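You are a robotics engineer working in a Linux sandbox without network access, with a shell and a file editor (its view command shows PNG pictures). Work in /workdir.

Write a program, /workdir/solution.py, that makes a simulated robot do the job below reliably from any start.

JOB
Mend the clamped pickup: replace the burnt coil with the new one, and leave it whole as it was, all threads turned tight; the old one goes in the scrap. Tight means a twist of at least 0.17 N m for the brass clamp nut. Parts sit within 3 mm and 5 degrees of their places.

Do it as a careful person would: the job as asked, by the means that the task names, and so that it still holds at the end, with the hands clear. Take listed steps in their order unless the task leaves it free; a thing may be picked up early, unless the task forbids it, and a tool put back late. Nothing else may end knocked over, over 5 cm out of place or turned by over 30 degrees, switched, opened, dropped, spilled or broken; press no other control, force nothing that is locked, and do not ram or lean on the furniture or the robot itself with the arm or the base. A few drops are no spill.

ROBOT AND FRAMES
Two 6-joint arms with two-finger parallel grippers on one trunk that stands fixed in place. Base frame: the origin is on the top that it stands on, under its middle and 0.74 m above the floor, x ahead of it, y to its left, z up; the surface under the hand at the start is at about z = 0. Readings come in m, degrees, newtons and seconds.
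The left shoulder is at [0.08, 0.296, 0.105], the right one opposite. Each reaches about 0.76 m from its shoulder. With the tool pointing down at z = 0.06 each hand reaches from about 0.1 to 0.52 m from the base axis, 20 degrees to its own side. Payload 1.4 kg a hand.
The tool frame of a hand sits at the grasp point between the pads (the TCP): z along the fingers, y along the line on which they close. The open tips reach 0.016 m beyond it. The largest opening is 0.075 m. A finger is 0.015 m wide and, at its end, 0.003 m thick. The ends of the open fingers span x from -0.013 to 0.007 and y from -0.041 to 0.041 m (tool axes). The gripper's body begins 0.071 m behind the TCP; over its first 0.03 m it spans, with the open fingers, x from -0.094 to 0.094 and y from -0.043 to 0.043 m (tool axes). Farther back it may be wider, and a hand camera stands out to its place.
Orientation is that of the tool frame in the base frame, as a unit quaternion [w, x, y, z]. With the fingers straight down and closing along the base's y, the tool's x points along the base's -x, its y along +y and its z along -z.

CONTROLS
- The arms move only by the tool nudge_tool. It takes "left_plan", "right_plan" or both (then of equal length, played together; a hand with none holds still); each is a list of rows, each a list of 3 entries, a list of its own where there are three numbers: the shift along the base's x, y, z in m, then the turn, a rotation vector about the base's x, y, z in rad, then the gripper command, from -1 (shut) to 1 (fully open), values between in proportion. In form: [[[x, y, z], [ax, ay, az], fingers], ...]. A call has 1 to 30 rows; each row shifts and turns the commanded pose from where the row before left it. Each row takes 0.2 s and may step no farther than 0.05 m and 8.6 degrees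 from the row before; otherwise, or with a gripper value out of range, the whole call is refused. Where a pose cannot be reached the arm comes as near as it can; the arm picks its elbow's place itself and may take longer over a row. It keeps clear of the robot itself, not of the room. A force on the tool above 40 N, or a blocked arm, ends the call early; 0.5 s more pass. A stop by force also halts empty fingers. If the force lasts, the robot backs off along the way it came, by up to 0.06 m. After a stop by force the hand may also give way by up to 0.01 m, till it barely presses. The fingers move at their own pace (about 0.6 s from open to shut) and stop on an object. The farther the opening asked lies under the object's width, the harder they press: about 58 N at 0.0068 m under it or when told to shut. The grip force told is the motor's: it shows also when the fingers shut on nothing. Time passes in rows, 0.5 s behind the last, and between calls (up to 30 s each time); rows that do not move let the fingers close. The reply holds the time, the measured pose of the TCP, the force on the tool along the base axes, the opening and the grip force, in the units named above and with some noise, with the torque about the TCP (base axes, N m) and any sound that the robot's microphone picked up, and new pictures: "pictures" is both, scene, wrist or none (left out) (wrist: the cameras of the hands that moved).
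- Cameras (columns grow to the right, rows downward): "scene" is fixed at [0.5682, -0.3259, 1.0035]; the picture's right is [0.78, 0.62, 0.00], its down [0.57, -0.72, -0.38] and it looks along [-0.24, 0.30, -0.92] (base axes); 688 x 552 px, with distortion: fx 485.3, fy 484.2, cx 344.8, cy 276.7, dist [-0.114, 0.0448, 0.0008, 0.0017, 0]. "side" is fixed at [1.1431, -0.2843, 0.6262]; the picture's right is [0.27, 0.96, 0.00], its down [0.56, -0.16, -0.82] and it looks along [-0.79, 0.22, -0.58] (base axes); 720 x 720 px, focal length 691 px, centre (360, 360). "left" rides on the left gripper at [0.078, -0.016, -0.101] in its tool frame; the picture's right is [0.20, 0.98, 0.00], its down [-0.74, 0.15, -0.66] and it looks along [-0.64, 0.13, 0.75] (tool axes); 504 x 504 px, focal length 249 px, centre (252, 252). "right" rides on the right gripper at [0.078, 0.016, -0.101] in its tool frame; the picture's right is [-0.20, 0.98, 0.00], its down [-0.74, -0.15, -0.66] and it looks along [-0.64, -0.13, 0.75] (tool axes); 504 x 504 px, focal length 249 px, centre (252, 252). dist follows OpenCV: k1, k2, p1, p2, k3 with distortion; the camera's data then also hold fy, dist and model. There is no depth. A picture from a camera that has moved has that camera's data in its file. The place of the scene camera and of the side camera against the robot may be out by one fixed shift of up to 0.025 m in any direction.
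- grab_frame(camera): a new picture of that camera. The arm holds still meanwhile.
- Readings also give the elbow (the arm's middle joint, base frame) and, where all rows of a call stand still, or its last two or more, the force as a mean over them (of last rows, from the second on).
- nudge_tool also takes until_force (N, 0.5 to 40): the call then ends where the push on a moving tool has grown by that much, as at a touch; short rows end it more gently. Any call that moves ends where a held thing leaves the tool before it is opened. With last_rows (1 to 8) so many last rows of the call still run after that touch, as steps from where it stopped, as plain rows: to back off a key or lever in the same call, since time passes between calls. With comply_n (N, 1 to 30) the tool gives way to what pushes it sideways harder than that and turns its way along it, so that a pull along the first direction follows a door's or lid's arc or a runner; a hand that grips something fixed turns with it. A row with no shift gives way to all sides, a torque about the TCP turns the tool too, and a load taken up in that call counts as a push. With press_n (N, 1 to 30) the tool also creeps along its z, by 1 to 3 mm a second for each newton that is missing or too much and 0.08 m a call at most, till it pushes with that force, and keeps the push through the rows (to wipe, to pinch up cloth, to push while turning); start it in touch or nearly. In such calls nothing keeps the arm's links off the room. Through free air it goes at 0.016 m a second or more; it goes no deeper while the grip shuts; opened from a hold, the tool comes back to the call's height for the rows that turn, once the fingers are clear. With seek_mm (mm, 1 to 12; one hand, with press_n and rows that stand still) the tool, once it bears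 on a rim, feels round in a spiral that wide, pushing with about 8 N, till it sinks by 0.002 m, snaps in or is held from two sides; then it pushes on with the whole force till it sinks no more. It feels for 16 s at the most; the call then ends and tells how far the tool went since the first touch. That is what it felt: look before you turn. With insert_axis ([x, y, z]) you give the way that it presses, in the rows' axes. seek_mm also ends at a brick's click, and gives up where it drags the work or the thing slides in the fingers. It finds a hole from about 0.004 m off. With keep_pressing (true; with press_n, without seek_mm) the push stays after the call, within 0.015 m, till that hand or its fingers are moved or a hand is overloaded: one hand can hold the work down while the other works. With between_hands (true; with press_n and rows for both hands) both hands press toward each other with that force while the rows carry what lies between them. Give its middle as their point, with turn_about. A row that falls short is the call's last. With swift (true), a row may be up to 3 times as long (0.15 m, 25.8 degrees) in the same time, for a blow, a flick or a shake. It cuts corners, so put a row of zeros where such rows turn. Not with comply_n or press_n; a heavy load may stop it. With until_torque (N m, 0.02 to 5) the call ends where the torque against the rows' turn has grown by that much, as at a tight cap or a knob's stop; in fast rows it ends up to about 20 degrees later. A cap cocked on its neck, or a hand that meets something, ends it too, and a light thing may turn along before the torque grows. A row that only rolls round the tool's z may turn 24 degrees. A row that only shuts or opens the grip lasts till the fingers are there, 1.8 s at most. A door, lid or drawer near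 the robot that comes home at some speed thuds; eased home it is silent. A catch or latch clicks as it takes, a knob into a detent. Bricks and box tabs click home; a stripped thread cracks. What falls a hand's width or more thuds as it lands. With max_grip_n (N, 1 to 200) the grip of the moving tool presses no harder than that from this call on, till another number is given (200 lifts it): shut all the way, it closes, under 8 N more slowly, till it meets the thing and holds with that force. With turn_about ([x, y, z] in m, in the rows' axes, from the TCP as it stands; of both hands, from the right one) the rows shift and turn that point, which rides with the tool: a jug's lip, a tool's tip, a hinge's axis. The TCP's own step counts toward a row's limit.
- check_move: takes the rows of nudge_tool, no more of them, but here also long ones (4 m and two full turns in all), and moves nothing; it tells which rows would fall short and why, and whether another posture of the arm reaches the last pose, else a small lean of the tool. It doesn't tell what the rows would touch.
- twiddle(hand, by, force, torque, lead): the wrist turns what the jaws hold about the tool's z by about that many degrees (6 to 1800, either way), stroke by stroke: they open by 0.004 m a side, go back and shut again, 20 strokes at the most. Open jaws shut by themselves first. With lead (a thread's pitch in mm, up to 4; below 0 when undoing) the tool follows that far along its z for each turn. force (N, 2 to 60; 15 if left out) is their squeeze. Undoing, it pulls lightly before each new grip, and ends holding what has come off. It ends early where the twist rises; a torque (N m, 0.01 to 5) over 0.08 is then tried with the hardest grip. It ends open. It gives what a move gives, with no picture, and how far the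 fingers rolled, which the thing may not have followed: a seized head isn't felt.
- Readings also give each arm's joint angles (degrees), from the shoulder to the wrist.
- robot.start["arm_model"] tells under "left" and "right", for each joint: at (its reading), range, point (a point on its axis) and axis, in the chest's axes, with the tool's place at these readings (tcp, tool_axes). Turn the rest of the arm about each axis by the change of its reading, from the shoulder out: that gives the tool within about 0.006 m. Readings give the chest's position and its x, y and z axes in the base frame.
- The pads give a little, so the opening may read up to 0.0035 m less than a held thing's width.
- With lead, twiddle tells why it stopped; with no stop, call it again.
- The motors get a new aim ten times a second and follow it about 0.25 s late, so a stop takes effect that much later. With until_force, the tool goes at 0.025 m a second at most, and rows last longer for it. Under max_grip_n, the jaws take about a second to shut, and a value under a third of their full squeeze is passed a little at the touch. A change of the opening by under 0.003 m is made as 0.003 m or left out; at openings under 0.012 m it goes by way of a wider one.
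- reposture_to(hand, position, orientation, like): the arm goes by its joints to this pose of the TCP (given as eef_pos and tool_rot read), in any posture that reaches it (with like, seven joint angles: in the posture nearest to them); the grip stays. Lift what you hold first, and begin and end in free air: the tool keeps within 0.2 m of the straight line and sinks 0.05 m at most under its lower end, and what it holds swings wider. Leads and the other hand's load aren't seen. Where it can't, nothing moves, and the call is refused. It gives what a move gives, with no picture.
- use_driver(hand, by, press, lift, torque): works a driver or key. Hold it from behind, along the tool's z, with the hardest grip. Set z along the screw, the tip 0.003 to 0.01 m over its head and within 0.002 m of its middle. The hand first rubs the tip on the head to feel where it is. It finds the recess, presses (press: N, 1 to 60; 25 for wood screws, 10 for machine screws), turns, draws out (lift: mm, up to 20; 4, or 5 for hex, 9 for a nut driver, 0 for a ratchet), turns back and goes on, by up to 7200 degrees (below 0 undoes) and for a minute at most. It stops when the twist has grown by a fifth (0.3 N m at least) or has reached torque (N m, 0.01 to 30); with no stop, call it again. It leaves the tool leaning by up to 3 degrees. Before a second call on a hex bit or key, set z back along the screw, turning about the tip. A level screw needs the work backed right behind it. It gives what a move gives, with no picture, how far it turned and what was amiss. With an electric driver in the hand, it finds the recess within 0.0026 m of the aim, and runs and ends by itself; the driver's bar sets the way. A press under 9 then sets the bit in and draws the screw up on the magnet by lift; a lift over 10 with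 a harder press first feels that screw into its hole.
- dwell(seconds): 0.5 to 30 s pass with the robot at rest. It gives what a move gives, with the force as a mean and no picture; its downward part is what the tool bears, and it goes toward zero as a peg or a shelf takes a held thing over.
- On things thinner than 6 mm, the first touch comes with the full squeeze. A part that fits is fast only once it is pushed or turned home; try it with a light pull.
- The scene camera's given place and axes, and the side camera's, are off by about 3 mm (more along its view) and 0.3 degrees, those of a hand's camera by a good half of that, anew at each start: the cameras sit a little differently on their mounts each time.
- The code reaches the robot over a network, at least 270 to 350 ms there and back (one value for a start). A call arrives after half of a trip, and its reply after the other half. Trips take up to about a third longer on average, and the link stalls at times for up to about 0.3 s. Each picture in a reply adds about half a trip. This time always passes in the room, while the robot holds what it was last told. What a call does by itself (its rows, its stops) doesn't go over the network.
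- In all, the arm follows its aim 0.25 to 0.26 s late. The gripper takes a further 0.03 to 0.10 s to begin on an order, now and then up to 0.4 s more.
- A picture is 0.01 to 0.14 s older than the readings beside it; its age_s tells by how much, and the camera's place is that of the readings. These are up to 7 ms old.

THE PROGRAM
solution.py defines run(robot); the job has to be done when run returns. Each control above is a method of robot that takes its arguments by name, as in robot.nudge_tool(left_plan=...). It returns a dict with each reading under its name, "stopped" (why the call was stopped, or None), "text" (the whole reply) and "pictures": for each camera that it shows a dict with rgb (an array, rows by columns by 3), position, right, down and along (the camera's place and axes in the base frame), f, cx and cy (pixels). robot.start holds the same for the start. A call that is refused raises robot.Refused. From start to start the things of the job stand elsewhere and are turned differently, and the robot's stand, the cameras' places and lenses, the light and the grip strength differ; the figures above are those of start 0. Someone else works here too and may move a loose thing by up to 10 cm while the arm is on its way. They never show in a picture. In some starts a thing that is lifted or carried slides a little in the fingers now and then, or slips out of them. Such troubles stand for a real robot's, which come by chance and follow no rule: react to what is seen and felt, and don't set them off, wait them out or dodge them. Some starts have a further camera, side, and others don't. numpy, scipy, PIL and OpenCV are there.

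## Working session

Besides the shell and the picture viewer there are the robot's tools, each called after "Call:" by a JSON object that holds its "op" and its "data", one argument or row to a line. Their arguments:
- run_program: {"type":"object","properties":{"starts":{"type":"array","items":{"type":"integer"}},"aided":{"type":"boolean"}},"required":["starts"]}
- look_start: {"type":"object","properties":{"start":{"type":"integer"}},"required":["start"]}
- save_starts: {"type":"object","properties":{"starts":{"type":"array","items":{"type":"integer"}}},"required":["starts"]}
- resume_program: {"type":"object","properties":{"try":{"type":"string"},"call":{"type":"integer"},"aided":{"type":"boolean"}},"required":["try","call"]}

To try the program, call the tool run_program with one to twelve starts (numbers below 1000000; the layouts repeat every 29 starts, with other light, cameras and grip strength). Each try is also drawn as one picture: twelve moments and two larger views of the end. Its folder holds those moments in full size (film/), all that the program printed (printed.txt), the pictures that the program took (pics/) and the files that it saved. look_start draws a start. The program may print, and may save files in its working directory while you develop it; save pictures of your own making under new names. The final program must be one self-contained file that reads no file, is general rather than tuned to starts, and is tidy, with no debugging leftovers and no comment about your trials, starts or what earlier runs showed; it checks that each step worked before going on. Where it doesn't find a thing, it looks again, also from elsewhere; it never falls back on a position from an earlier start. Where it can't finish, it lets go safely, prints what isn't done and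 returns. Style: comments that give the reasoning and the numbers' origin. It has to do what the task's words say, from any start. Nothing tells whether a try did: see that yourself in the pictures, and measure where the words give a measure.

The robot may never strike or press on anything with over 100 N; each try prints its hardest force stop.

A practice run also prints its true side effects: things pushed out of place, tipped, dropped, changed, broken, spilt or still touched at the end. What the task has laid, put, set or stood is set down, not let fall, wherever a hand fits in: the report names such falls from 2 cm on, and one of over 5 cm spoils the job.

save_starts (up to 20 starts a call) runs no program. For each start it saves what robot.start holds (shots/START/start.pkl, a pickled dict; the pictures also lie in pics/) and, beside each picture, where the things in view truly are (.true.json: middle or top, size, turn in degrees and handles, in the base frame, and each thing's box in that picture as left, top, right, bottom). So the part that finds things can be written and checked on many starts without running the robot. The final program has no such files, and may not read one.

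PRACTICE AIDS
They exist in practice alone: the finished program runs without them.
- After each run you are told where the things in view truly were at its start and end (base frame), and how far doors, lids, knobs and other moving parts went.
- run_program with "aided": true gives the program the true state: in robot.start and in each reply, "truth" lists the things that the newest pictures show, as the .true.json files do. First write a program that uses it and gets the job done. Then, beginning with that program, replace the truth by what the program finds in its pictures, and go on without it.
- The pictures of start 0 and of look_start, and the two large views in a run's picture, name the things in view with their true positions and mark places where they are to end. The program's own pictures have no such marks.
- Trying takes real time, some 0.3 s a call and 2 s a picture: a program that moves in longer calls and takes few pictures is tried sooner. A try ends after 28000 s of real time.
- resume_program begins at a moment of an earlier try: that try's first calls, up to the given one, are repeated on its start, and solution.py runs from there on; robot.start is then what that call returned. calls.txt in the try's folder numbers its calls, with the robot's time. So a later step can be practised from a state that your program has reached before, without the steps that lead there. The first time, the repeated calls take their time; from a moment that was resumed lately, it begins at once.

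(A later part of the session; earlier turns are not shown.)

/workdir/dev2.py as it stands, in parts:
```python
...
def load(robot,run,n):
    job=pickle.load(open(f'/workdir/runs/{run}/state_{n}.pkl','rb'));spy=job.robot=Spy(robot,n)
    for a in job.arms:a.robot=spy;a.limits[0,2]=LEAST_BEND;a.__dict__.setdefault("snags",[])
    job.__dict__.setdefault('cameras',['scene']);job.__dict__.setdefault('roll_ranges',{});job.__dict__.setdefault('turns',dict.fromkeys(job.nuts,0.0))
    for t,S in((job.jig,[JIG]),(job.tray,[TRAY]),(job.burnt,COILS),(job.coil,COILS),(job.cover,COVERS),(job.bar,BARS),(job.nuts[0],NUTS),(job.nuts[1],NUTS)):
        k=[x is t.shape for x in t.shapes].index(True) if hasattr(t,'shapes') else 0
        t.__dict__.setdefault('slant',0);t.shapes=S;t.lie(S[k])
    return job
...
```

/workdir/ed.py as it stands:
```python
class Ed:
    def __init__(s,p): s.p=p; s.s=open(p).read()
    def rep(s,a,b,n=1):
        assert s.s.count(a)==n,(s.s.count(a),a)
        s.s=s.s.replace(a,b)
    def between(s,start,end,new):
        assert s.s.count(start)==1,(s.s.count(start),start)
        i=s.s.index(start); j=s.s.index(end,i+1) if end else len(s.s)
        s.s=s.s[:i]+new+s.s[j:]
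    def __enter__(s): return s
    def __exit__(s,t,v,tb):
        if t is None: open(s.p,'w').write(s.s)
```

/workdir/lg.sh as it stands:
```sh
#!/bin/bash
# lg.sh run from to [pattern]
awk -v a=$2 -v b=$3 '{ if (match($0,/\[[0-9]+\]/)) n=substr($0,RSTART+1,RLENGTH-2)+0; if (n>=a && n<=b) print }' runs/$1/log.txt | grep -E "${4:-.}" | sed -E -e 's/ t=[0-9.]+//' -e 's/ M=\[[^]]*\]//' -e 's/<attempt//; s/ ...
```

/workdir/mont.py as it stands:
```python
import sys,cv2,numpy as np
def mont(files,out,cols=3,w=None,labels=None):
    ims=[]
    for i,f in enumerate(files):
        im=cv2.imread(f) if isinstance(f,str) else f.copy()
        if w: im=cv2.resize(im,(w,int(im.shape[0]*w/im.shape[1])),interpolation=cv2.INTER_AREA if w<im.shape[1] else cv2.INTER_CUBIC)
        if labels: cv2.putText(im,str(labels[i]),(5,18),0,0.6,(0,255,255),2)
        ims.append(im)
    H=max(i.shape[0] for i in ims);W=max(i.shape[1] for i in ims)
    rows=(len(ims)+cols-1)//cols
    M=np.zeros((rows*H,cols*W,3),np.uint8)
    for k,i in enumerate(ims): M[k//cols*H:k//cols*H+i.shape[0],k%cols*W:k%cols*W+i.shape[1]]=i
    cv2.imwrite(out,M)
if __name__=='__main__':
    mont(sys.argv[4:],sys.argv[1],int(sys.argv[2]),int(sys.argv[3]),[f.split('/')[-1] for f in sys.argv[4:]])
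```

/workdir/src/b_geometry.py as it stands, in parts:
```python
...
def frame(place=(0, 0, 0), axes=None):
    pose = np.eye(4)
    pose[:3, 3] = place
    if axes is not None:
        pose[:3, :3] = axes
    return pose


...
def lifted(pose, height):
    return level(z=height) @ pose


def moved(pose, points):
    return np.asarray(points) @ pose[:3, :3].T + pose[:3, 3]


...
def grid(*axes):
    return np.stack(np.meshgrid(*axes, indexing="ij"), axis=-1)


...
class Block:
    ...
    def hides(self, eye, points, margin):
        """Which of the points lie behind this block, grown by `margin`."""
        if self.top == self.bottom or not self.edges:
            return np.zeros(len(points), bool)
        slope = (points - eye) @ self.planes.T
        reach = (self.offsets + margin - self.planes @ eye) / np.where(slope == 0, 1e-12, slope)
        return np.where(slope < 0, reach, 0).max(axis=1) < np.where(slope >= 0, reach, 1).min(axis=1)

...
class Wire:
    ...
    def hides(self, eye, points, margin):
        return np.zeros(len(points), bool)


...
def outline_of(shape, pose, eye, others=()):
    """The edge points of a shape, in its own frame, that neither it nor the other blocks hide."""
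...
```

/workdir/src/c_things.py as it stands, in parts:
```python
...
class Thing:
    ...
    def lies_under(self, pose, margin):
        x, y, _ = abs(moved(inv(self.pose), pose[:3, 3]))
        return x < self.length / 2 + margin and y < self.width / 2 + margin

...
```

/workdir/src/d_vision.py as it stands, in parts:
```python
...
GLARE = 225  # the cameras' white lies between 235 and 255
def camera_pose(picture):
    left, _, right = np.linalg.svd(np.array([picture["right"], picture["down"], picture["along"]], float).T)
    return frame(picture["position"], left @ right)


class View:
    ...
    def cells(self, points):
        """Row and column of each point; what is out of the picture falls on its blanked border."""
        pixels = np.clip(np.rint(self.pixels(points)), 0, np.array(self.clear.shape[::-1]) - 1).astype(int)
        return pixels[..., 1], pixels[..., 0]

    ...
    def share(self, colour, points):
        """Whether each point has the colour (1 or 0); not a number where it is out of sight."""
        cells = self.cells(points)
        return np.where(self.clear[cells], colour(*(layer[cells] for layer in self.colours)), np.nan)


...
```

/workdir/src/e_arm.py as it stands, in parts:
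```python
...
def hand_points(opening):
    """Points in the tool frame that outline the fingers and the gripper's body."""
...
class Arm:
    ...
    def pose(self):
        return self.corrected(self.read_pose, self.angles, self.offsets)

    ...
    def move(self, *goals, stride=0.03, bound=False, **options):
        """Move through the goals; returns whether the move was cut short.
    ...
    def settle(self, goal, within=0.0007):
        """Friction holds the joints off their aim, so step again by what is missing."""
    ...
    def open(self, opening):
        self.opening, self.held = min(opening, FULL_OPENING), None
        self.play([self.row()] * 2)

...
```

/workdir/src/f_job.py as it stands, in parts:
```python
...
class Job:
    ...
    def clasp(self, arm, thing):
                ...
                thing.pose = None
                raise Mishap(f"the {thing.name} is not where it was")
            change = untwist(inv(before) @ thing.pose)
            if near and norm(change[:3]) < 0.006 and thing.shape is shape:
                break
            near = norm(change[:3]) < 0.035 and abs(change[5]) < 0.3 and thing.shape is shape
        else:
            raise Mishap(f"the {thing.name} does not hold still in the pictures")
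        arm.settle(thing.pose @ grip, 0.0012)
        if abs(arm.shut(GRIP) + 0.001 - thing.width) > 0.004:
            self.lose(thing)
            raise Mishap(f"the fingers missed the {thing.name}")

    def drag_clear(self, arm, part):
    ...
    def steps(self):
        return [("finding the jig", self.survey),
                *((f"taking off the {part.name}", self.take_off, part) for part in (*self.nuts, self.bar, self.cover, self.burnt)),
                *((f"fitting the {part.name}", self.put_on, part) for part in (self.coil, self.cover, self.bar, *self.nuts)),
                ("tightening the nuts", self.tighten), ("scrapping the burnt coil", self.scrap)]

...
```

View /workdir/v1.png

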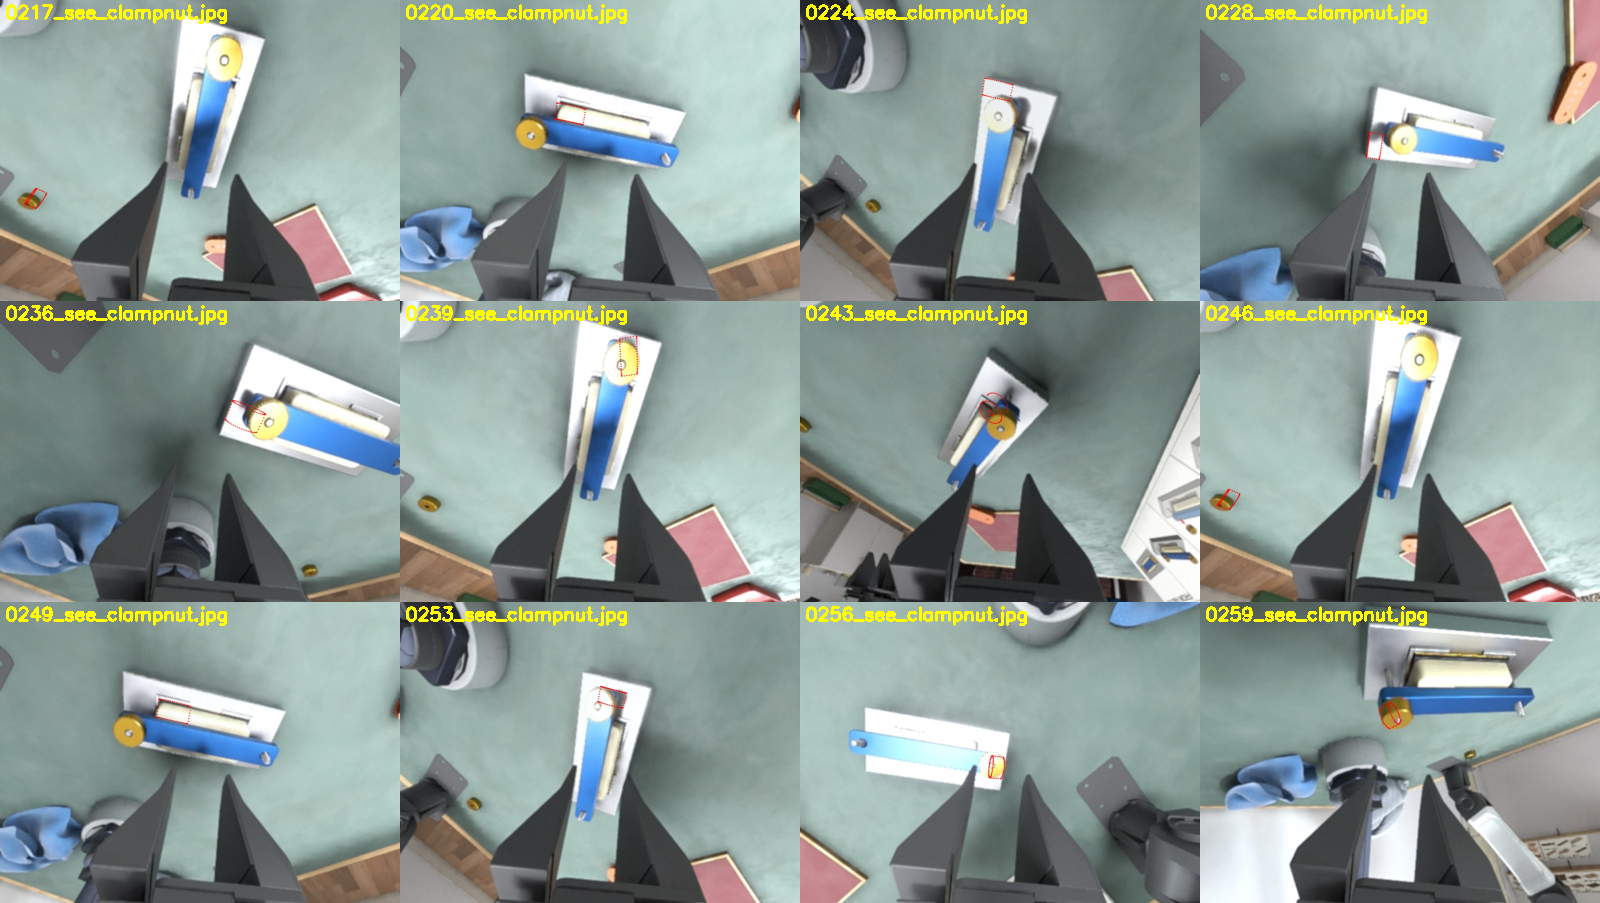

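```bash
cd /workdir && python3 - <<'E'
from ed import Ed
with Ed('src/d_vision.py') as e:
    e.between('''    top = moved(pose, grid(steps(thing.length / 2 - 0.003''','''    points, directions = outline_of(blocks, np.eye(4), eye)''','''    eye = view.pose[:3, 3]
    top = grid(steps(thing.length / 2 - 0.003, 0.002), steps(thing.width / 2 - 0.003, 0.002), thing.height)
    top = moved(pose, top.reshape(-1, 3))
    # Glare can wash out all of a thing's colour, but against the blocks it may as well be theirs.
    washed_out = np.median(view.image[view.cells(top)], axis=1) > GLARE
    washed_out &= ~np.any([block.hides(eye, 2 * top - eye, 0.004) for block in blocks], axis=0)
    coloured = np.maximum(view.share(thing.colour, top), washed_out)
    if np.nansum(coloured) <= 0.2 * np.isfinite(coloured).sum():
        return True
''')
E
sed -n '/^def is_phantom/,/^def patches/p' src/d_vision.py;  W=170 ./lg.sh 045_start204 300 400 | grep -v "check \|go_home" | head -50; D=runs/045_start204/dbg; python3 mont.py v1.png 4 400 $(ls $D/03*see_clampnut.jpg | head -8)
```

```text
def is_phantom(view, thing, pose, blocks):
    """Whether a fit lacks the thing's colour, or the blocks' edges that it should hide show through it."""
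    eye = view.pose[:3, 3]
    top = grid(steps(thing.length / 2 - 0.003, 0.002), steps(thing.width / 2 - 0.003, 0.002), thing.height)
    top = moved(pose, top.reshape(-1, 3))
    # Glare can wash out all of a thing's colour, but against the blocks it may as well be theirs.
    washed_out = np.median(view.image[view.cells(top)], axis=1) > GLARE
    washed_out &= ~np.any([block.hides(eye, 2 * top - eye, 0.004) for block in blocks], axis=0)
    coloured = np.maximum(view.share(thing.colour, top), washed_out)
    if np.nansum(coloured) <= 0.2 * np.isfinite(coloured).sum():
        return True
    points, directions = outline_of(blocks, np.eye(4), eye)
    behind = np.any([block.hides(eye, points, -0.002) for block in placed(thing.shape, pose)], axis=0)
    behind &= view.clear[view.cells(points)] > 0
    if behind.sum() < 20:
        return False
    gaps, strength = view.nearest_edges(*view.trace(np.eye(4), points[behind], directions[behind]), 2)
    return np.mean((abs(gaps) < 1) & (strength > STRONG_EDGE)) > 0.5


def patches(view, thing, low, high, count, floor=0.0):
[301] cross<travel<clasp r p=[ 234.5 -298.7 201.3] F=[0.3, -1.0, 0.1] w=0.0463 j7=0.2 el=108.0
[302] cross<travel<clasp r p=[ 140.1 -232.9 70.7] F=[0.1, -0.2, 1.7] w=0.0463 j7=23.5 el=135.5
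 [303] see clamp nut 1.09 at [ 126.2 -229.4 -1.7] yaw -0.0 tilt 4.3
[311] cross<travel<clasp r p=[ 131.3 -233.6 73.1] F=[0.3, -0.6, 0.4] w=0.0463 j7=22.6 el=136.7
 [312] see clamp nut 0.91 at [ 125.9 -227.4 9.3] yaw -0.0 tilt 3.1
[315] settle<clasp<take r p=[ 133.5 -234. 51.3] F=[-0.9, -0.8, -0.1] w=0.0463 j7=19.8 el=137.7
[316] settle<clasp<take r p=[ 133.4 -233.3 48.1] F=[1.2, -0.4, -0.9] w=0.0463 j7=19.7 el=138.2
 [317] see clamp nut 0.86 at [ 126.6 -228. 8.4] yaw 0.2 tilt 4.8
[318] settle<clasp<take r p=[ 134.6 -233.6 30.6] F=[-0.8, 1.9, 0.1] w=0.0463 j7=19.4 el=138.4
[319] settle<clasp<take r p=[ 134.1 -233.3 31.2] F=[1.0, -2.1, 3.5] w=0.0463 j7=19.5 el=137.9
[320] settle<clasp<take r p=[ 134.4 -233.8 30.3] F=[2.0, 0.4, 1.7] w=0.046 j7=19.5 el=138.2
[321] settle<clasp<take r p=[ 135.9 -233.6 30. ] F=[-2.1, 0.1, 3.4] w=0.0463 j7=19.5 el=138.0
[322] shut<clasp<take r p=[ 137.1 -233.8 28.6] F=[-1.5, -0.5, 1.3] w=0.0 j7=19.5 el=138.0
 MISHAP the fingers missed the clamp nut
[323] open<clear_hands<recover r p=[ 140.3 -228.6 31.3] F=[5.5, 3.4, 11.8] w=0.0458 j7=18.9 el=137.6
[324] clear_hands<recover r p=[ 138.9 -232.7 98.6] F=[0.1, 0.5, -1.4] w=0.0463 j7=19.1 el=130.6
[328] cross<travel<overlook l p=[233.2 262. 202.3] F=[0.8, 0.1, 1.9] w=0.0341 j7=0.3 el=107.3
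[329] cross<travel<overlook l p=[194.7 59.8 127. ] F=[-2.0, 2.6, -1.9] w=0.0341 j7=9.8 el=91.0
 [330] see jig 0.91 at [206.4 51.4 -0.5] yaw 129.7 tilt 0.1
 [330] see clamp nut 0.81 at [ 129.5 -203.4 9. ] yaw 180.0 tilt 1.1
[337] cross<travel<clasp r p=[ 235.6 -298.6 200. ] F=[1.3, -0.6, 0.7] w=0.0463 j7=0.1 el=108.3
[338] cross<travel<clasp r p=[ 129.2 -201.8 79.6] F=[0.1, -0.6, 0.7] w=0.0463 j7=-2.2 el=124.9
 [339] see clamp nut 0.85 at [ 115. -218.8 8. ] yaw 179.9 tilt 7.7
[341] cross<travel<clasp r p=[ 123.2 -222.1 80.1] F=[-0.5, 0.3, 0.9] w=0.0463 j7=12.8 el=130.6
 [342] see clamp nut 0.94 at [ 115.9 -219. 15. ] yaw -180.0 tilt 3.8
[344] cross<travel<clasp r p=[ 114.7 -217.7 83.2] F=[0.4, -0.9, 0.6] w=0.0463 j7=14.9 el=134.3
 [345] see clamp nut 1.12 at [ 113.4 -219.8 5.8] yaw -179.8 tilt 2.6
 MISHAP the right hand cannot get at the clamp nut
[357] clear_hands<recover r p=[ 115.3 -216.9 105.1] F=[-0.7, -0.1, -2.1] w=0.0463 j7=14.8 el=129.5
 MISHAP the clamp nut is out of reach
Traceback (most recent call last):
 File "solution.py", line 25, in run
 job.attempt(step);job.robot.grab_frame(camera=arm.side);print(name,n0,'lay',lay,'held',truth(part),'calls',job.robot.n-n0)
 ~~~~~~~~~~~^^^^^^
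 File "/workdir/src/f_job.py", line 963, in attempt
 return step(*parts)
 File "solution.py", line 24, in step
 job.fetch(arm,part)
 ~~~~~~~~~^^^^^^^^^^
 File "/workdir/src/f_job.py", line 559, in fetch
 raise Mishap(f"the {thing.name} is out of reach")
core.Mishap: the clamp nut is out of reach
```

View /workdir/v1.png

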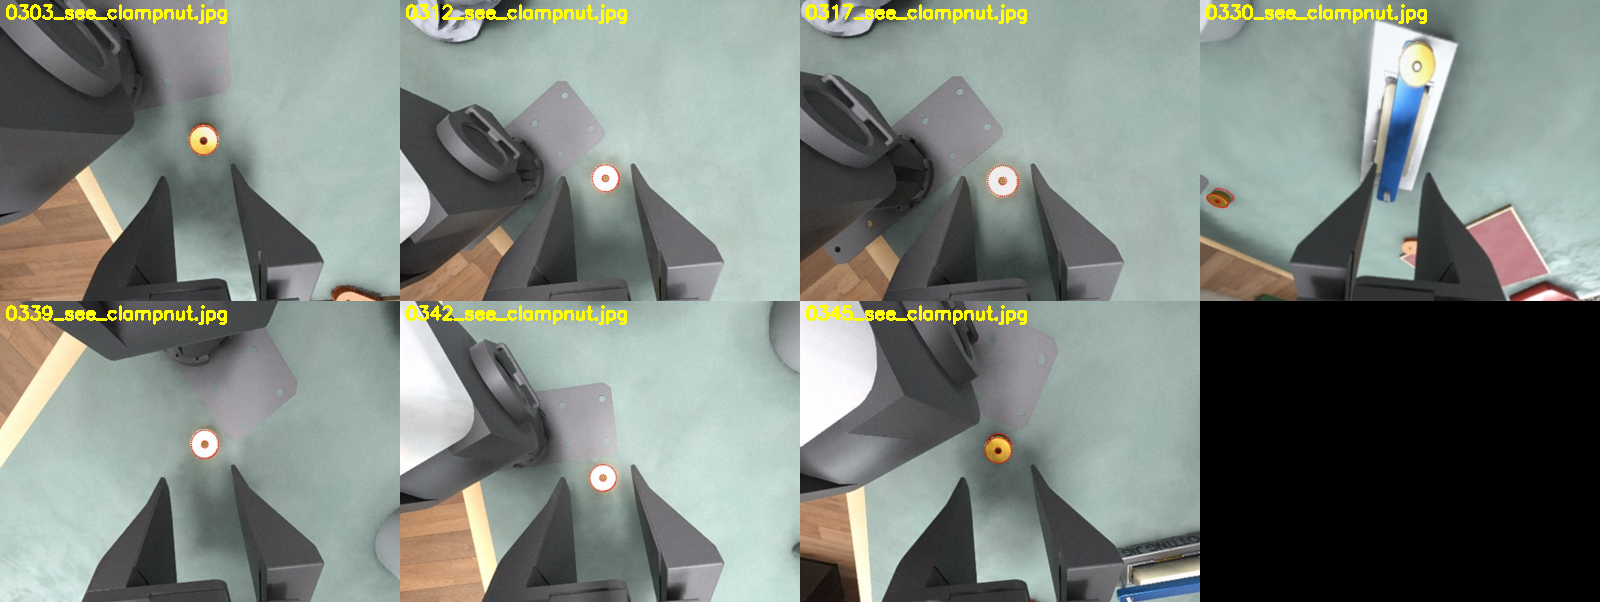

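```bash
cd /workdir && python3 - <<'E'
from ed import Ed
with Ed('src/f_job.py') as e:
    e.rep('''        arm.settle(thing.pose @ grip, 0.0012)
''','''        arm.settle(thing.pose @ grip, 0.0012)
        if thing.astray and not self.jig.lies_under(thing.pose, 0.02):  # its height is less sure, so feel for the bench
            arm.move(lifted(arm.pose, -0.009), stride=0.003, until_force=4)
            arm.move(lifted(arm.pose, 0.002))
''')
E
echo '{"204":["036_start204",119,[["nut",0.15,-0.225],["nut",0.18,-0.28],["nut",0.11,-0.18],["nut",0.06,-0.11],["nut",0.07,0.07],["nut",0.15,0.22],["nut",0.30,-0.1]]]}' > awk.json
```

```text
(no output)
```

Call:
{"op": "resume_program", "data": {
  "try": "036_start204",
  "call": 119,
  "aided": true
}}

```text
start 204: the program ran to its end; ended at 1038 s after 454 calls; force stops 1, the hardest at 40 N; side effects: none; picture: runs/046_start204/film.png
truly, at the start (base frame, m): potting jig middle [0.194, 0.048, 0.033], turned -51.0 degrees; magnet plate middle [0.194, 0.048, 0.028], turned -51.0 degrees; new coil middle [0.391, -0.051, 0.013], turned 60.0 degrees; cream pickup cover middle [0.194, 0.048, 0.034], turned -51.0 degrees; blue clamp bar middle [0.194, 0.048, 0.048], turned -51.0 degrees; brass clamp nut middle [0.155, 0.096, 0.059], turned -51.0 degrees; brass clamp nut middle [0.234, 0.0, 0.059], turned -51.0 degrees; scrap top [0.788, 0.058, 0.004], turned 19.0 degrees; pickup leaflet middle [0.367, 0.343, 0.133], turned -1.0 degrees; coil board middle [0.53, -0.005, 0.005], turned 0.0 degrees; scrap tray middle [0.788, 0.058, 0.013], turned 19.0 degrees
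truly, at the end (base frame, m): potting jig middle [0.194, 0.048, 0.033], turned -51.0 degrees; magnet plate middle [0.194, 0.048, 0.028], turned -51.0 degrees; new coil middle [0.391, -0.051, 0.013], turned 60.0 degrees; cream pickup cover middle [0.194, 0.048, 0.034], turned -51.0 degrees; blue clamp bar middle [0.194, 0.048, 0.048], turned -51.0 degrees; brass clamp nut middle [0.155, 0.096, 0.059], turned -32.0 degrees; brass clamp nut middle [0.304, 0.056, 0.006], turned 97.0 degrees; scrap top [0.788, 0.058, 0.004], turned 19.0 degrees; pickup leaflet middle [0.367, 0.343, 0.133], turned -1.0 degrees; coil board middle [0.53, -0.005, 0.005], turned 0.0 degrees
Trying again: practice.
nut 139 lay [[155, 97, 59], [138, -222, 6]] held [[155, 97, 59], [176, -76, 21]] calls 47
Trying again: practice.
Trying again: the clamp nut is not where it was.
Trying again: the clamp nut is not where it was.
Trying again: the clamp nut is not where it was.
nut 200 lay [[155, 97, 59], [167, -282, 6]] held [[155, 97, 59], [180, -79, 21]] calls 76
Trying again: practice.
Trying again: the left hand was stopped short of its aim.
Trying again: the left hand was stopped short of its aim.
Trying again: the left hand was stopped short of its aim.
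nut 286 lay [[155, 97, 59], [103, -163, 6]] held [[155, 97, 59], [103, -165, 21]] calls 73
Trying again: practice.
nut 366 lay [[155, 97, 59], [48, -111, 6]] held [[155, 97, 59], [48, -111, 20]] calls 20
Trying again: practice.
Trying again: the fingers missed the clamp nut.
Trying again: the fingers missed the clamp nut.
nut 404 lay [[155, 96, 59], [59, 69, 6]] held [[155, 96, 59], [59, 67, 22]] calls 64
Trying again: practice.
nut 475 lay [[155, 96, 59], [142, 218, 6]] held [[155, 96, 59], [230, 145, 21]] calls 59
Trying again: practice.
nut 542 lay [[155, 96, 59], [287, -102, 6]] held [[155, 96, 59], [287, -102, 23]] calls 19
```

```bash
cd /workdir && W=175 ./lg.sh 046_start204 200 262 | grep -v "check \|go_home\|see jig" | head -40; echo ......; W=175 ./lg.sh 046_start204 286 345 | grep -v "check \|go_home\|see jig" | head -60
```

```text
[202] cross<travel<overlook l p=[194.7 55.9 127.6] F=[0.7, -0.9, 0.5] w=0.0465 j7=9.9 el=90.0
 [203] see clamp nut SIDE 0.81 at [158.5 106.4 22.1] yaw -140.6 tilt 1.0
[206] cross<travel<clasp l p=[153.6 116. 136.1] F=[1.8, 0.0, 1.1] w=0.0346 j7=62.4 el=125.8
 [207] see clamp nut SIDE 0.00 at [158.5 106.4 22.1] yaw -140.6 tilt 1.0
 MISHAP the clamp nut is not where it was
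[209] cross<travel<overlook l p=[194.8 54.6 130. ] F=[-1.3, 2.7, -0.6] w=0.0346 j7=10.1 el=89.2
 [210] see clamp nut SIDE 0.74 at [154.9 103.7 21.9] yaw -141.1 tilt 1.4
[215] cross<travel<clasp l p=[141. 106. 128.9] F=[1.2, -1.8, 0.8] w=0.0346 j7=111.9 el=113.6
 [216] see clamp nut 0.23 at [170.9 87.8 40.1] yaw -180.0 tilt 1.0
 MISHAP the clamp nut is not where it was
[218] cross<travel<overlook l p=[195.6 59.6 128.8] F=[-1.6, 1.3, -1.4] w=0.0346 j7=10.1 el=91.0
 [219] see clamp nut SIDE 0.68 at [170.4 108.2 21.8] yaw 152.5 tilt 4.2
[222] cross<travel<clasp l p=[152.1 115.6 129.5] F=[1.8, -1.0, 1.0] w=0.0346 j7=35.2 el=120.2
 [223] see clamp nut SIDE 0.56 at [165.4 95.7 48.8] yaw 141.7 tilt 23.6
 MISHAP the clamp nut is not where it was
[225] cross<travel<overlook l p=[196.6 57.8 129.2] F=[-2.1, 1.2, -1.9] w=0.0346 j7=10.4 el=90.2
 [226] see clamp nut SIDE 0.58 at [170.6 107.1 21.9] yaw 149.9 tilt 6.7
[228] cross<travel<overlook l p=[198.4 60.8 124.1] F=[1.6, -1.5, 0.8] w=0.0346 j7=-70.7 el=98.6
 [229] see clamp nut 0.34 at [179.1 100.3 39.9] yaw -179.9 tilt 5.9
[231] cross<travel<overlook l p=[195.7 53.1 126.9] F=[1.7, -2.7, 0.4] w=0.0346 j7=91.9 el=101.4
 [232] see clamp nut SIDE 0.27 at [170.6 99.7 21.8] yaw -165.0 tilt 0.2
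[238] cross<travel<clasp r p=[ 235.6 -299.7 200.9] F=[0.5, -0.5, -0.5] w=0.0465 j7=-0.5 el=108.0
[239] cross<travel<clasp r p=[ 181.8 -287.8 70.5] F=[0.9, 0.2, 1.0] w=0.0465 j7=18.8 el=128.6
 [240] see clamp nut 0.88 at [ 165.8 -282.2 1. ] yaw -0.0 tilt 2.3
[242] settle<clasp<take r p=[ 170.6 -281.4 42. ] F=[0.0, 0.0, 0.7] w=0.0465 j7=3.4 el=129.5
 [243] see clamp nut 1.08 at [ 166.3 -282.9 -0.4] yaw -0.0 tilt 2.3
[244] settle<clasp<take r p=[ 172.3 -283.8 22.9] F=[-0.2, 0.7, 0.6] w=0.0465 j7=2.4 el=131.4
[245] settle<clasp<take r p=[ 171.7 -283.5 21.3] F=[0.5, -0.6, 0.9] w=0.0465 j7=2.6 el=131.6
[246] clasp<take<fetch r p=[ 172. -283.8 20. ] F=[-2.2, -0.2, 0.5] w=0.0465 j7=2.6 el=131.6 STOP3 force on the t
[247] clasp<take<fetch r p=[ 173. -284.1 20.8] F=[-0.1, 0.6, -1.1] w=0.0465 j7=2.6 el=131.4
[248] shut<clasp<take r p=[ 173.3 -284.5 21.6] F=[1.8, 1.3, -0.4] w=0.0234 j7=2.5 el=131.4
[249] lift<take<fetch r p=[ 174.7 -284.7 36.4] F=[-0.4, 0.8, -1.3] w=0.0234 j7=2.5 el=129.7
 [250] held clamp nut 0.87 at [ 168.5 -285.7 14.9] yaw -0.1 tilt 3.3
[253] cross<travel<park r p=[185.5 -75.1 46.8] F=[0.2, -0.7, 0.4] w=0.0234 j7=38.6 el=102.6
 [254] held clamp nut 0.86 at [178.2 -76.7 25.7] yaw 0.0 tilt 0.2
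[255] touch_down<park<fetch r p=[187.1 -72.7 22.6] F=[-0.8, 0.1, 0.3] w=0.0234 j7=38.6 el=104.1 STOP11 force on the t
[256] open<let_go<park r p=[187.2 -72.7 22.7] F=[-0.7, -0.3, -0.2] w=0.0465 j7=38.6 el=104.1
[257] let_go<park<fetch r p=[196.6 -70.9 58.3] F=[2.5, 1.8, -0.5] w=0.0465 j7=37.8 el=97.9
 [258] see clamp nut 0.86 at [179.2 -74.5 2.6] yaw -0.2 tilt 1.1
......
[288] cross<travel<overlook l p=[195.5 57.7 128.2] F=[1.0, -1.5, 0.0] w=0.0465 j7=9.3 el=90.4 hardest press of base, trunk or arm so far: 45 N stops so far: 1
 [289] see clamp nut 0.85 at [ 116.9 -155.1 5.5] yaw 180.0 tilt 2.1
[292] cross<travel<clasp l p=[ 113.1 -141.3 76.1] F=[-0.6, 4.5, -0.7] w=0.0465 j7=-61.2 el=48.2 hardest press of base, trunk or arm so far: 45 N stops so far: 1
 [293] see clamp nut 1.15 at [ 117.7 -161.6 6.4] yaw 179.7 tilt 7.1
[295] settle<clasp<take l p=[ 114.1 -148.5 39.9] F=[-0.5, -5.2, 1.2] w=0.0465 j7=-62.2 el=59.2 hardest press of base, trunk or arm so far: 45 N stops so far: 1
[296] settle<clasp<take l p=[ 113.5 -148.8 42.4] F=[0.2, -3.4, 0.0] w=0.0465 j7=-62.8 el=59.7 hardest press of base, trunk or arm so far: 45 N stops so far: 1
 [297] see clamp nut 1.12 at [ 117.1 -162.9 5.8] yaw 179.7 tilt 6.7
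[298] settle<clasp<take l p=[ 115.9 -148.7 28.1] F=[0.7, 7.3, 3.0] w=0.0465 j7=-62.6 el=62.1 hardest press of base, trunk or arm so far: 45 N stops so far: 1
[299] settle<clasp<take l p=[ 115.6 -148.8 27.9] F=[2.0, 5.9, 5.2] w=0.0463 j7=-62.6 el=61.9 left hand out of reach, approached as far as the arm can: row 1 (row 1: the arm wo
 MISHAP the left hand was stopped short of its aim
[300] clear_hands<recover l p=[ 113.9 -143.6 100.9] F=[0.5, 5.9, -2.0] w=0.0465 j7=-62.8 el=46.4 hardest press of base, trunk or arm so far: 45 N stops so far: 1
[307] cross<travel<clasp l p=[ 111.5 -148. 68.5] F=[-0.1, -4.5, 0.4] w=0.0465 j7=-91.8 el=62.2 hardest press of base, trunk or arm so far: 45 N stops so far: 1
 [308] see clamp nut 1.13 at [ 114.7 -162.8 5.6] yaw 179.6 tilt 7.3
[310] settle<clasp<take l p=[ 112.1 -151.8 43.9] F=[-0.3, 3.5, 1.3] w=0.0465 j7=-92.3 el=65.8 hardest press of base, trunk or arm so far: 45 N stops so far: 1
[311] settle<clasp<take l p=[ 113. -150.3 40.9] F=[-0.8, 0.4, 1.8] w=0.0465 j7=-92.3 el=66.4 hardest press of base, trunk or arm so far: 45 N stops so far: 1
 [312] see clamp nut 1.09 at [ 116.3 -162.7 3.8] yaw 179.6 tilt 7.2
[313] settle<clasp<take l p=[ 113. -144.5 28.4] F=[0.4, 3.1, 4.0] w=0.0463 j7=-92.3 el=68.9 left hand out of reach, approached as far as the arm can: row 2 (row 2: the arm wou
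 MISHAP the left hand was stopped short of its aim
[314] clear_hands<recover l p=[ 113.2 -144.6 98.7] F=[-0.5, -0.5, -1.0] w=0.0465 j7=-92.5 el=55.1 hardest press of base, trunk or arm so far: 45 N stops so far: 1
[329] cross<travel<clasp l p=[ 116.7 -147.8 73.6] F=[1.4, -2.5, 0.6] w=0.0465 j7=-71.3 el=71.2 hardest press of base, trunk or arm so far: 45 N stops so far: 1
 [330] see clamp nut 0.96 at [ 112.1 -164.6 1.6] yaw 179.9 tilt 6.1
[332] cross<travel<clasp l p=[ 108.4 -148.4 73.6] F=[0.7, -2.2, 1.2] w=0.0465 j7=-35.4 el=50.7 hardest press of base, trunk or arm so far: 45 N stops so far: 1
 [333] see clamp nut 1.00 at [ 114.5 -164.3 2.8] yaw 179.9 tilt 8.0
[338] cross<travel<clasp l p=[ 107. -153.9 77.6] F=[-2.0, 5.9, -0.5] w=0.0465 j7=48.6 el=41.1 the left forearm leant on something, up to 6 N hardest press of base, trunk or ar
 [339] see clamp nut 1.15 at [ 117. -163.1 3.1] yaw -179.8 tilt 1.8
[341] settle<clasp<take l p=[ 109.5 -153.9 70.8] F=[2.0, 3.1, 5.5] w=0.0465 j7=49.3 el=42.3 left hand out of reach, approached as far as the arm can: row 2 (row 2: the arm wou
 MISHAP the left hand was stopped short of its aim
[342] clear_hands<recover l p=[ 104. -129.7 95. ] F=[0.9, -3.1, 1.4] w=0.0465 j7=49.3 el=49.9 the left forearm leant on something, up to 17 N hardest press of base, trunk or a
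[345] cross<travel<clasp l p=[ 106. -154.2 75.9] F=[-1.0, 4.3, -1.7] w=0.0465 j7=79.3 el=48.6 hardest press of base, trunk or arm so far: 45 N stops so far: 1
```

```bash
cd /workdir && W=175 ./lg.sh 046_start204 404 462 | grep -v "check \|go_home\|see jig" | head -70
```

```text
[406] cross<travel<overlook l p=[194.8 55. 131. ] F=[0.0, 0.3, 1.2] w=0.0465 j7=10.4 el=89.7 hardest press of base, trunk or arm so far: 45 N stops so far: 1
 [407] see clamp nut 0.00 at [247.7 3.5 58.9] yaw 129.9 tilt 0.0
[409] cross<travel<overlook l p=[199.7 63.6 123.5] F=[1.5, -2.4, 0.9] w=0.0465 j7=-71.0 el=99.5 hardest press of base, trunk or arm so far: 45 N stops so far: 1
 [410] see clamp nut 1.14 at [69.5 70.6 1.4] yaw 179.9 tilt 4.4
[413] cross<travel<clasp l p=[62.1 79.4 73. ] F=[-0.2, 0.1, 0.9] w=0.0465 j7=47.5 el=120.6 hardest press of base, trunk or arm so far: 45 N stops so far: 1
 [414] see clamp nut 1.09 at [68.8 69.2 4.1] yaw -179.7 tilt 6.4
[417] settle<clasp<take l p=[60.1 76.6 43.4] F=[0.8, -1.6, 1.2] w=0.0465 j7=72.6 el=132.9 hardest press of base, trunk or arm so far: 45 N stops so far: 1
 [418] see clamp nut 1.16 at [70. 68.8 1.3] yaw -179.9 tilt 1.7
[419] settle<clasp<take l p=[59.7 79.2 33. ] F=[-6.7, -2.1, 31.4] w=0.0463 j7=72.0 el=130.3 hardest press of base, trunk or arm so far: 45 N stops so far: 1
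[420] settle<clasp<take l p=[60.2 77.8 35.4] F=[-5.3, -2.0, 25.6] w=0.0463 j7=71.8 el=130.0 hardest press of base, trunk or arm so far: 45 N stops so far: 1
[421] clasp<take<fetch l p=[60.1 77.2 37.4] F=[-1.0, -1.0, 15.3] w=0.0463 j7=71.8 el=129.7 hardest press of base, trunk or arm so far: 45 N stops so far: 1 STOP3 force on the 
[422] clasp<take<fetch l p=[59.9 77.1 37.8] F=[-0.8, 0.5, 9.5] w=0.0463 j7=71.9 el=129.6 hardest press of base, trunk or arm so far: 45 N stops so far: 1
[423] shut<clasp<take l p=[57.3 96.7 38.7] F=[-0.6, 1.2, 0.7] w=0.0 j7=73.5 el=129.9 hardest press of base, trunk or arm so far: 45 N stops so far: 2, the hardest at 40 N STOP
 MISHAP the fingers missed the clamp nut
[424] open<clear_hands<recover l p=[57.6 95.2 38.3] F=[1.2, -1.1, 0.1] w=0.0468 j7=73.5 el=130.0 hardest press of base, trunk or arm so far: 45 N stops so far: 2, the hardest 
[425] clear_hands<recover l p=[ 58.3 95.2 106.7] F=[0.9, 0.3, -0.7] w=0.0468 j7=73.2 el=118.2 hardest press of base, trunk or arm so far: 45 N stops so far: 2, the hardest at 
[427] cross<travel<overlook l p=[192.2 55.2 130.6] F=[-1.8, 1.3, -1.7] w=0.0468 j7=10.4 el=89.4 hardest press of base, trunk or arm so far: 45 N stops so far: 2, the hardest a
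 [428] see clamp nut 0.00 at [247.6 3.9 58.8] yaw 130.0 tilt 0.1
[430] cross<travel<overlook l p=[200. 62.4 124.5] F=[0.8, -2.0, 1.3] w=0.0468 j7=-71.0 el=99.4 hardest press of base, trunk or arm so far: 45 N stops so far: 2, the hardest at
 [431] see clamp nut 1.14 at [69.3 70.4 0.9] yaw 179.9 tilt 4.7
[434] cross<travel<clasp l p=[66.3 74.7 75.1] F=[0.5, -0.4, 1.1] w=0.0468 j7=67.3 el=123.8 hardest press of base, trunk or arm so far: 45 N stops so far: 2, the hardest at 40 
 [435] see clamp nut 1.08 at [70. 69.3 2.3] yaw 180.0 tilt 2.4
[437] settle<clasp<take l p=[61. 75.5 45.4] F=[0.4, 0.5, 0.3] w=0.0468 j7=69.8 el=128.5 hardest press of base, trunk or arm so far: 45 N stops so far: 2, the hardest at 40 N
[438] settle<clasp<take l p=[63.4 76. 42.9] F=[-1.5, 2.1, -0.3] w=0.0468 j7=69.9 el=128.3 hardest press of base, trunk or arm so far: 45 N stops so far: 2, the hardest at 40 N
 [439] see clamp nut 1.11 at [70.1 69.9 0.7] yaw 180.0 tilt 1.9
[440] settle<clasp<take l p=[64. 77.9 31.7] F=[-2.2, -3.4, 34.7] w=0.0465 j7=70.9 el=130.3 hardest press of base, trunk or arm so far: 45 N stops so far: 2, the hardest at 40 
[441] settle<clasp<take l p=[63.9 77.6 32.8] F=[-0.6, -1.1, 23.6] w=0.0465 j7=71.0 el=130.2 hardest press of base, trunk or arm so far: 45 N stops so far: 2, the hardest at 40
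[442] clasp<take<fetch l p=[64.9 75.7 35.2] F=[-1.0, -1.4, 18.1] w=0.0465 j7=71.1 el=129.8 hardest press of base, trunk or arm so far: 45 N stops so far: 2, the hardest at 40 
[443] clasp<take<fetch l p=[65. 75.7 35.6] F=[-1.7, -1.0, 11.0] w=0.0468 j7=71.0 el=129.6 hardest press of base, trunk or arm so far: 45 N stops so far: 2, the hardest at 40 N
[444] shut<clasp<take l p=[62. 86.9 35.6] F=[-2.9, 3.5, 10.4] w=0.0 j7=71.8 el=129.9 hardest press of base, trunk or arm so far: 45 N stops so far: 2, the hardest at 40 N
 MISHAP the fingers missed the clamp nut
[445] open<clear_hands<recover l p=[64.5 72.9 36. ] F=[-3.4, -2.2, 12.4] w=0.046 j7=71.1 el=129.4 hardest press of base, trunk or arm so far: 45 N stops so far: 2, the hardest
[446] clear_hands<recover l p=[ 63.9 77.1 104.9] F=[0.2, -0.6, -0.3] w=0.0463 j7=70.8 el=117.3 hardest press of base, trunk or arm so far: 45 N stops so far: 2, the hardest at
[448] cross<travel<overlook l p=[193.4 55.7 128. ] F=[-1.3, -0.2, 0.6] w=0.0463 j7=10.4 el=90.6 hardest press of base, trunk or arm so far: 45 N stops so far: 2, the hardest a
 [449] see clamp nut 0.00 at [247.5 4. 58.7] yaw 130.1 tilt 0.1
[451] cross<travel<overlook l p=[200.4 63.5 125.2] F=[1.5, -0.7, 1.0] w=0.0463 j7=-71.3 el=99.2 hardest press of base, trunk or arm so far: 45 N stops so far: 2, the hardest a
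 [452] see clamp nut 1.12 at [69.3 70.6 1.4] yaw 179.9 tilt 5.3
[455] cross<travel<clasp l p=[62.5 79.3 73.7] F=[0.3, -0.7, 0.9] w=0.0463 j7=47.1 el=120.2 hardest press of base, trunk or arm so far: 45 N stops so far: 2, the hardest at 40 
 [456] see clamp nut 1.01 at [69.3 69.3 3.2] yaw -179.7 tilt 6.3
[458] settle<clasp<take l p=[56.9 80.1 40.3] F=[0.6, -2.2, -0.3] w=0.0463 j7=51.4 el=130.8 hardest press of base, trunk or arm so far: 45 N stops so far: 2, the hardest at 40 
[459] settle<clasp<take l p=[59.9 79.4 40.2] F=[-1.5, -0.2, 0.0] w=0.0463 j7=51.3 el=130.4 hardest press of base, trunk or arm so far: 45 N stops so far: 2, the hardest at 40 
 [460] see clamp nut 1.01 at [69.7 68.4 2.8] yaw -179.6 tilt 5.8
[461] settle<clasp<take l p=[58.7 79.5 22.6] F=[0.3, 0.9, 1.3] w=0.0463 j7=52.2 el=132.6 hardest press of base, trunk or arm so far: 45 N stops so far: 2, the hardest at 40 N
[462] settle<clasp<take l p=[59.8 79.3 21.4] F=[-0.3, -0.2, -0.1] w=0.0463 j7=52.4 el=132.6 hardest press of base, trunk or arm so far: 45 N stops so far: 2, the hardest at 40
```

```bash
cd /workdir && grep -l "leant on" runs/*/log.txt; grep -h "leant on" runs/046_start204/log.txt | cut -c1-90,150-330 | head; grep -h "out of reach" runs/046_start204/log.txt | sed 's/.*left hand out/out/' | cut -c1-200 | head -4; ls runs/046_start204/film; python3 mont.py v1.png 3 520 runs/046_start204/dbg/0339_see_clampnut.jpg runs/046_start204/dbg/0418_see_clampnut.jpg runs/046_start204/dbg/0439_see_clampnut.jpg runs/046_start204/film/0[567]_*.png
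```

```text
runs/046_start204/log.txt
[281] cross<travel<run t=590.2 l p=[  99.9 -154.5   79.8] F=[-2.8, 7.0, -0.9] M=[0.08, 0.0approached as far as the arm can: row 11 (row 11: the arm would meet the other arm; short by 0.019 m and 0.0 degrees) the left forearm leant on something, up to 7 N
[282] run<<module><_run_code t=592.1 l p=[ 101.2 -155.2   66. ] F=[-1.8, 7.4, -0.3] M=[0.0nt on something, up to 40 N hardest press of base, trunk or arm so far: 45 N stops so far: 1 stopped in row 6 (left hand): the arm was blocked (forearm on the other arm); the comman
[283] open<let_go<run t=593.6 l p=[ 101.7 -153.    65.8] F=[-0.6, 5.9, -0.2] M=[0.12, 0.05 on something, up to 8 N hardest press of base, trunk or arm so far: 45 N stops so far: 1
[284] let_go<run<<module> t=594.8 l p=[ 101.3 -147.9   75.5] F=[-0.9, 7.7, -1.9] M=[0.21, , approached as far as the arm can: row 2 (row 2: the arm would meet the other arm; short by 0.007 m and 0.0 degrees) the right upper arm leant on something, up to 7 N hardest press
[285] clear_hands<run<<module> t=596.9 l p=[  99.7 -124.   107.2] F=[1.2, -3.7, 1.2] M=[0.eant on something, up to 6 N hardest press of base, trunk or arm so far: 45 N stops so far: 1
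[338] cross<travel<clasp t=665.9 l p=[ 107.  -153.9   77.6] F=[-2.0, 5.9, -0.5] M=[0.05, 0n something, up to 6 N hardest press of base, trunk or arm so far: 45 N stops so far: 1
[341] settle<clasp<take t=669.1 l p=[ 109.5 -153.9   70.8] F=[2.0, 3.1, 5.5] M=[0.13, 0.05pproached as far as the arm can: row 2 (row 2: the arm would meet the other arm; short by 0.009 m and 2.0 degrees) the left forearm leant on something, up to 20 N hardest press of b
[342] clear_hands<recover<attempt t=671.2 l p=[ 104.  -129.7   95. ] F=[0.9, -3.1, 1.4] M=arm leant on something, up to 17 N hardest press of base, trunk or arm so far: 45 N stops so far: 1
out of reach, approached as far as the arm can: row 11 (row 11: the arm would meet the other arm; short by 0.019 m and 0.0 degrees) the left forearm leant on something, up to 7 N
out of reach, approached as far as the arm can: row 2 (row 2: the arm would meet the other arm; short by 0.007 m and 0.0 degrees) the right upper arm leant on something, up to 7 N hardest press of bas
out of reach, approached as far as the arm can: row 1 (row 1: the arm would meet the robot's body; short by 0.006 m and 1.0 degrees) hardest press of base, trunk or arm so far: 45 N stops so far: 1
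out of reach, approached as far as the arm can: row 2 (row 2: the arm would meet the robot's body; short by 0.006 m and 0.0 degrees) hardest press of base, trunk or arm so far: 45 N stops so far: 1
00_311s.png
01_351s.png
02_396s.png
03_439s.png
04_492s.png
05_543s.png
06_606s.png
07_714s.png
08_791s.png
09_879s.png
10_990s.png
11_1038s.png
```

View /workdir/v1.png

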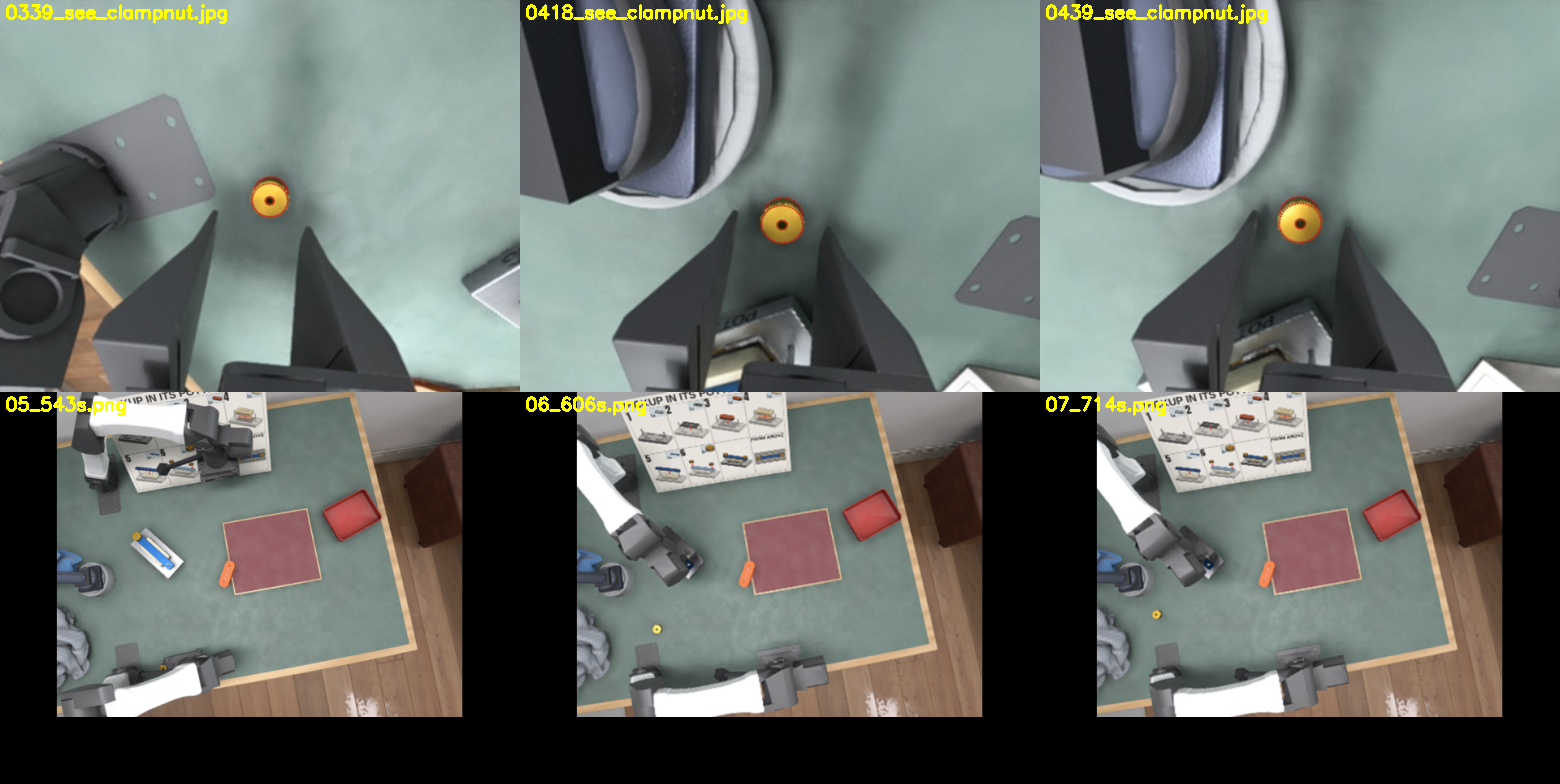

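```bash
cd /workdir && ls runs/046_start204/pics | grep json | tr '\n' ' ' | cut -c1-1500; python3 - <<'E'
from dev2 import *
import json,glob
job=pickle.load(open('runs/036_start204/state_119.pkl','rb'));arm=job.arm
print(arm.offsets,arm.mount[:3,3]*1000)
for f in sorted(glob.glob('runs/046_start204/pics/*_left.json')):
    j=json.load(open(f));T=camera_pose(j)@inv(arm.mount)
    if norm(T[:2,3]-[0.06,0.078])<0.012 and T[2,3]<0.05:
        T2=frame([0.010,-0.007,0.032-T[2,3]-0.003])@T
        P=moved(T2,hand_points(0.0465));nut=moved(job.jig.pose,[[0.062,0,0.066],[-0.062,0,0.066]])
        nut=nut[norm(nut[:,:2]-[0.16,0.1],axis=1).argmin()]
        print(f[-14:],T[:3,3]*1000,'z',T[:3,2]*100,'x',T[:3,0]*100,'nut top in tool',moved(inv(T2),nut)*1000,'least r of low points',(norm(P[P[:,2]<0.045,:2],axis=1).min()*1000).round())
E
```

```text
152_left.json 156_left.json 159_left.json 163_left.json 173_left.json 176_left.json 186_right.json 189_right.json 196_right.json 197_scene.json 200_right.json 204_right.json 212_left.json 215_left.json 222_left.json 224_left.json 238_left.json 241_left.json 246_left.json 249_left.json 255_left.json 259_left.json 263_left.json 266_left.json 270_left.json 273_left.json 274_scene.json 281_right.json 284_right.json 292_right.json 293_scene.json 296_right.json 300_right.json 307_left.json 313_left.json 318_left.json 319_left.json 329_left.json 332_left.json 337_left.json 341_left.json 352_left.json 356_left.json 375_left.json 378_left.json 384_left.json 392_left.json 396_left.json 404_left.json 405_left.json 412_left.json 415_left.json 420_left.json 424_left.json 432_left.json 433_left.json 451_left.json 455_left.json 458_left.json 462_left.json 466_left.json 477_left.json 480_left.json 484_left.json 488_left.json 499_left.json 502_left.json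 506_left.json 510_left.json 517_left.json 518_left.json 526_left.json 529_left.json 532_left.json 535_left.json 536_scene.json 537_side.json 553_left.json 556_left.json 564_left.json 565_scene.json 568_left.json 572_left.json 576_left.json 579_left.json 584_left.json 585_left.json 593_left.json 597_left.json 601_left.json 605_left.json 612_left.json 613_left.json 615_scene.json 619_left.json 623_left.json 
[ 0.   0.1 -0.2 -2.2  1.9 -1.7] [  75.8  -16.9 -100. ]
/466_left.json [57.8 77.8 45.4] z [-18.1  -7.7 -98.1] x [-98.3  -2.4  18.3] nut top in tool [-91.1  22.2 -56.6] least r of low points 73.0
/488_left.json [61.5 76.5 45. ] z [-25.6   0.5 -96.7] x [-96.6  -3.9  25.6] nut top in tool [-83.7  27.  -60.3] least r of low points 75.0
/510_left.json [58.1 81.5 41.9] z [ -3.2  -7.9 -99.6] x [-88.4  46.7  -0.9] nut top in tool [-75.9  64.7 -42.3] least r of low points 69.0
/517_left.json [60.  78.5 40. ] z [ -0.6  -6.1 -99.8] x [-88.5  46.6  -2.3] nut top in tool [-73.4  67.7 -39.5] least r of low points 68.0
/518_left.json [60.  78.5 40.1] z [ -0.6  -6.1 -99.8] x [-88.5  46.5  -2.3] nut top in tool [-73.4  67.7 -39.5] least r of low points 68.0
```

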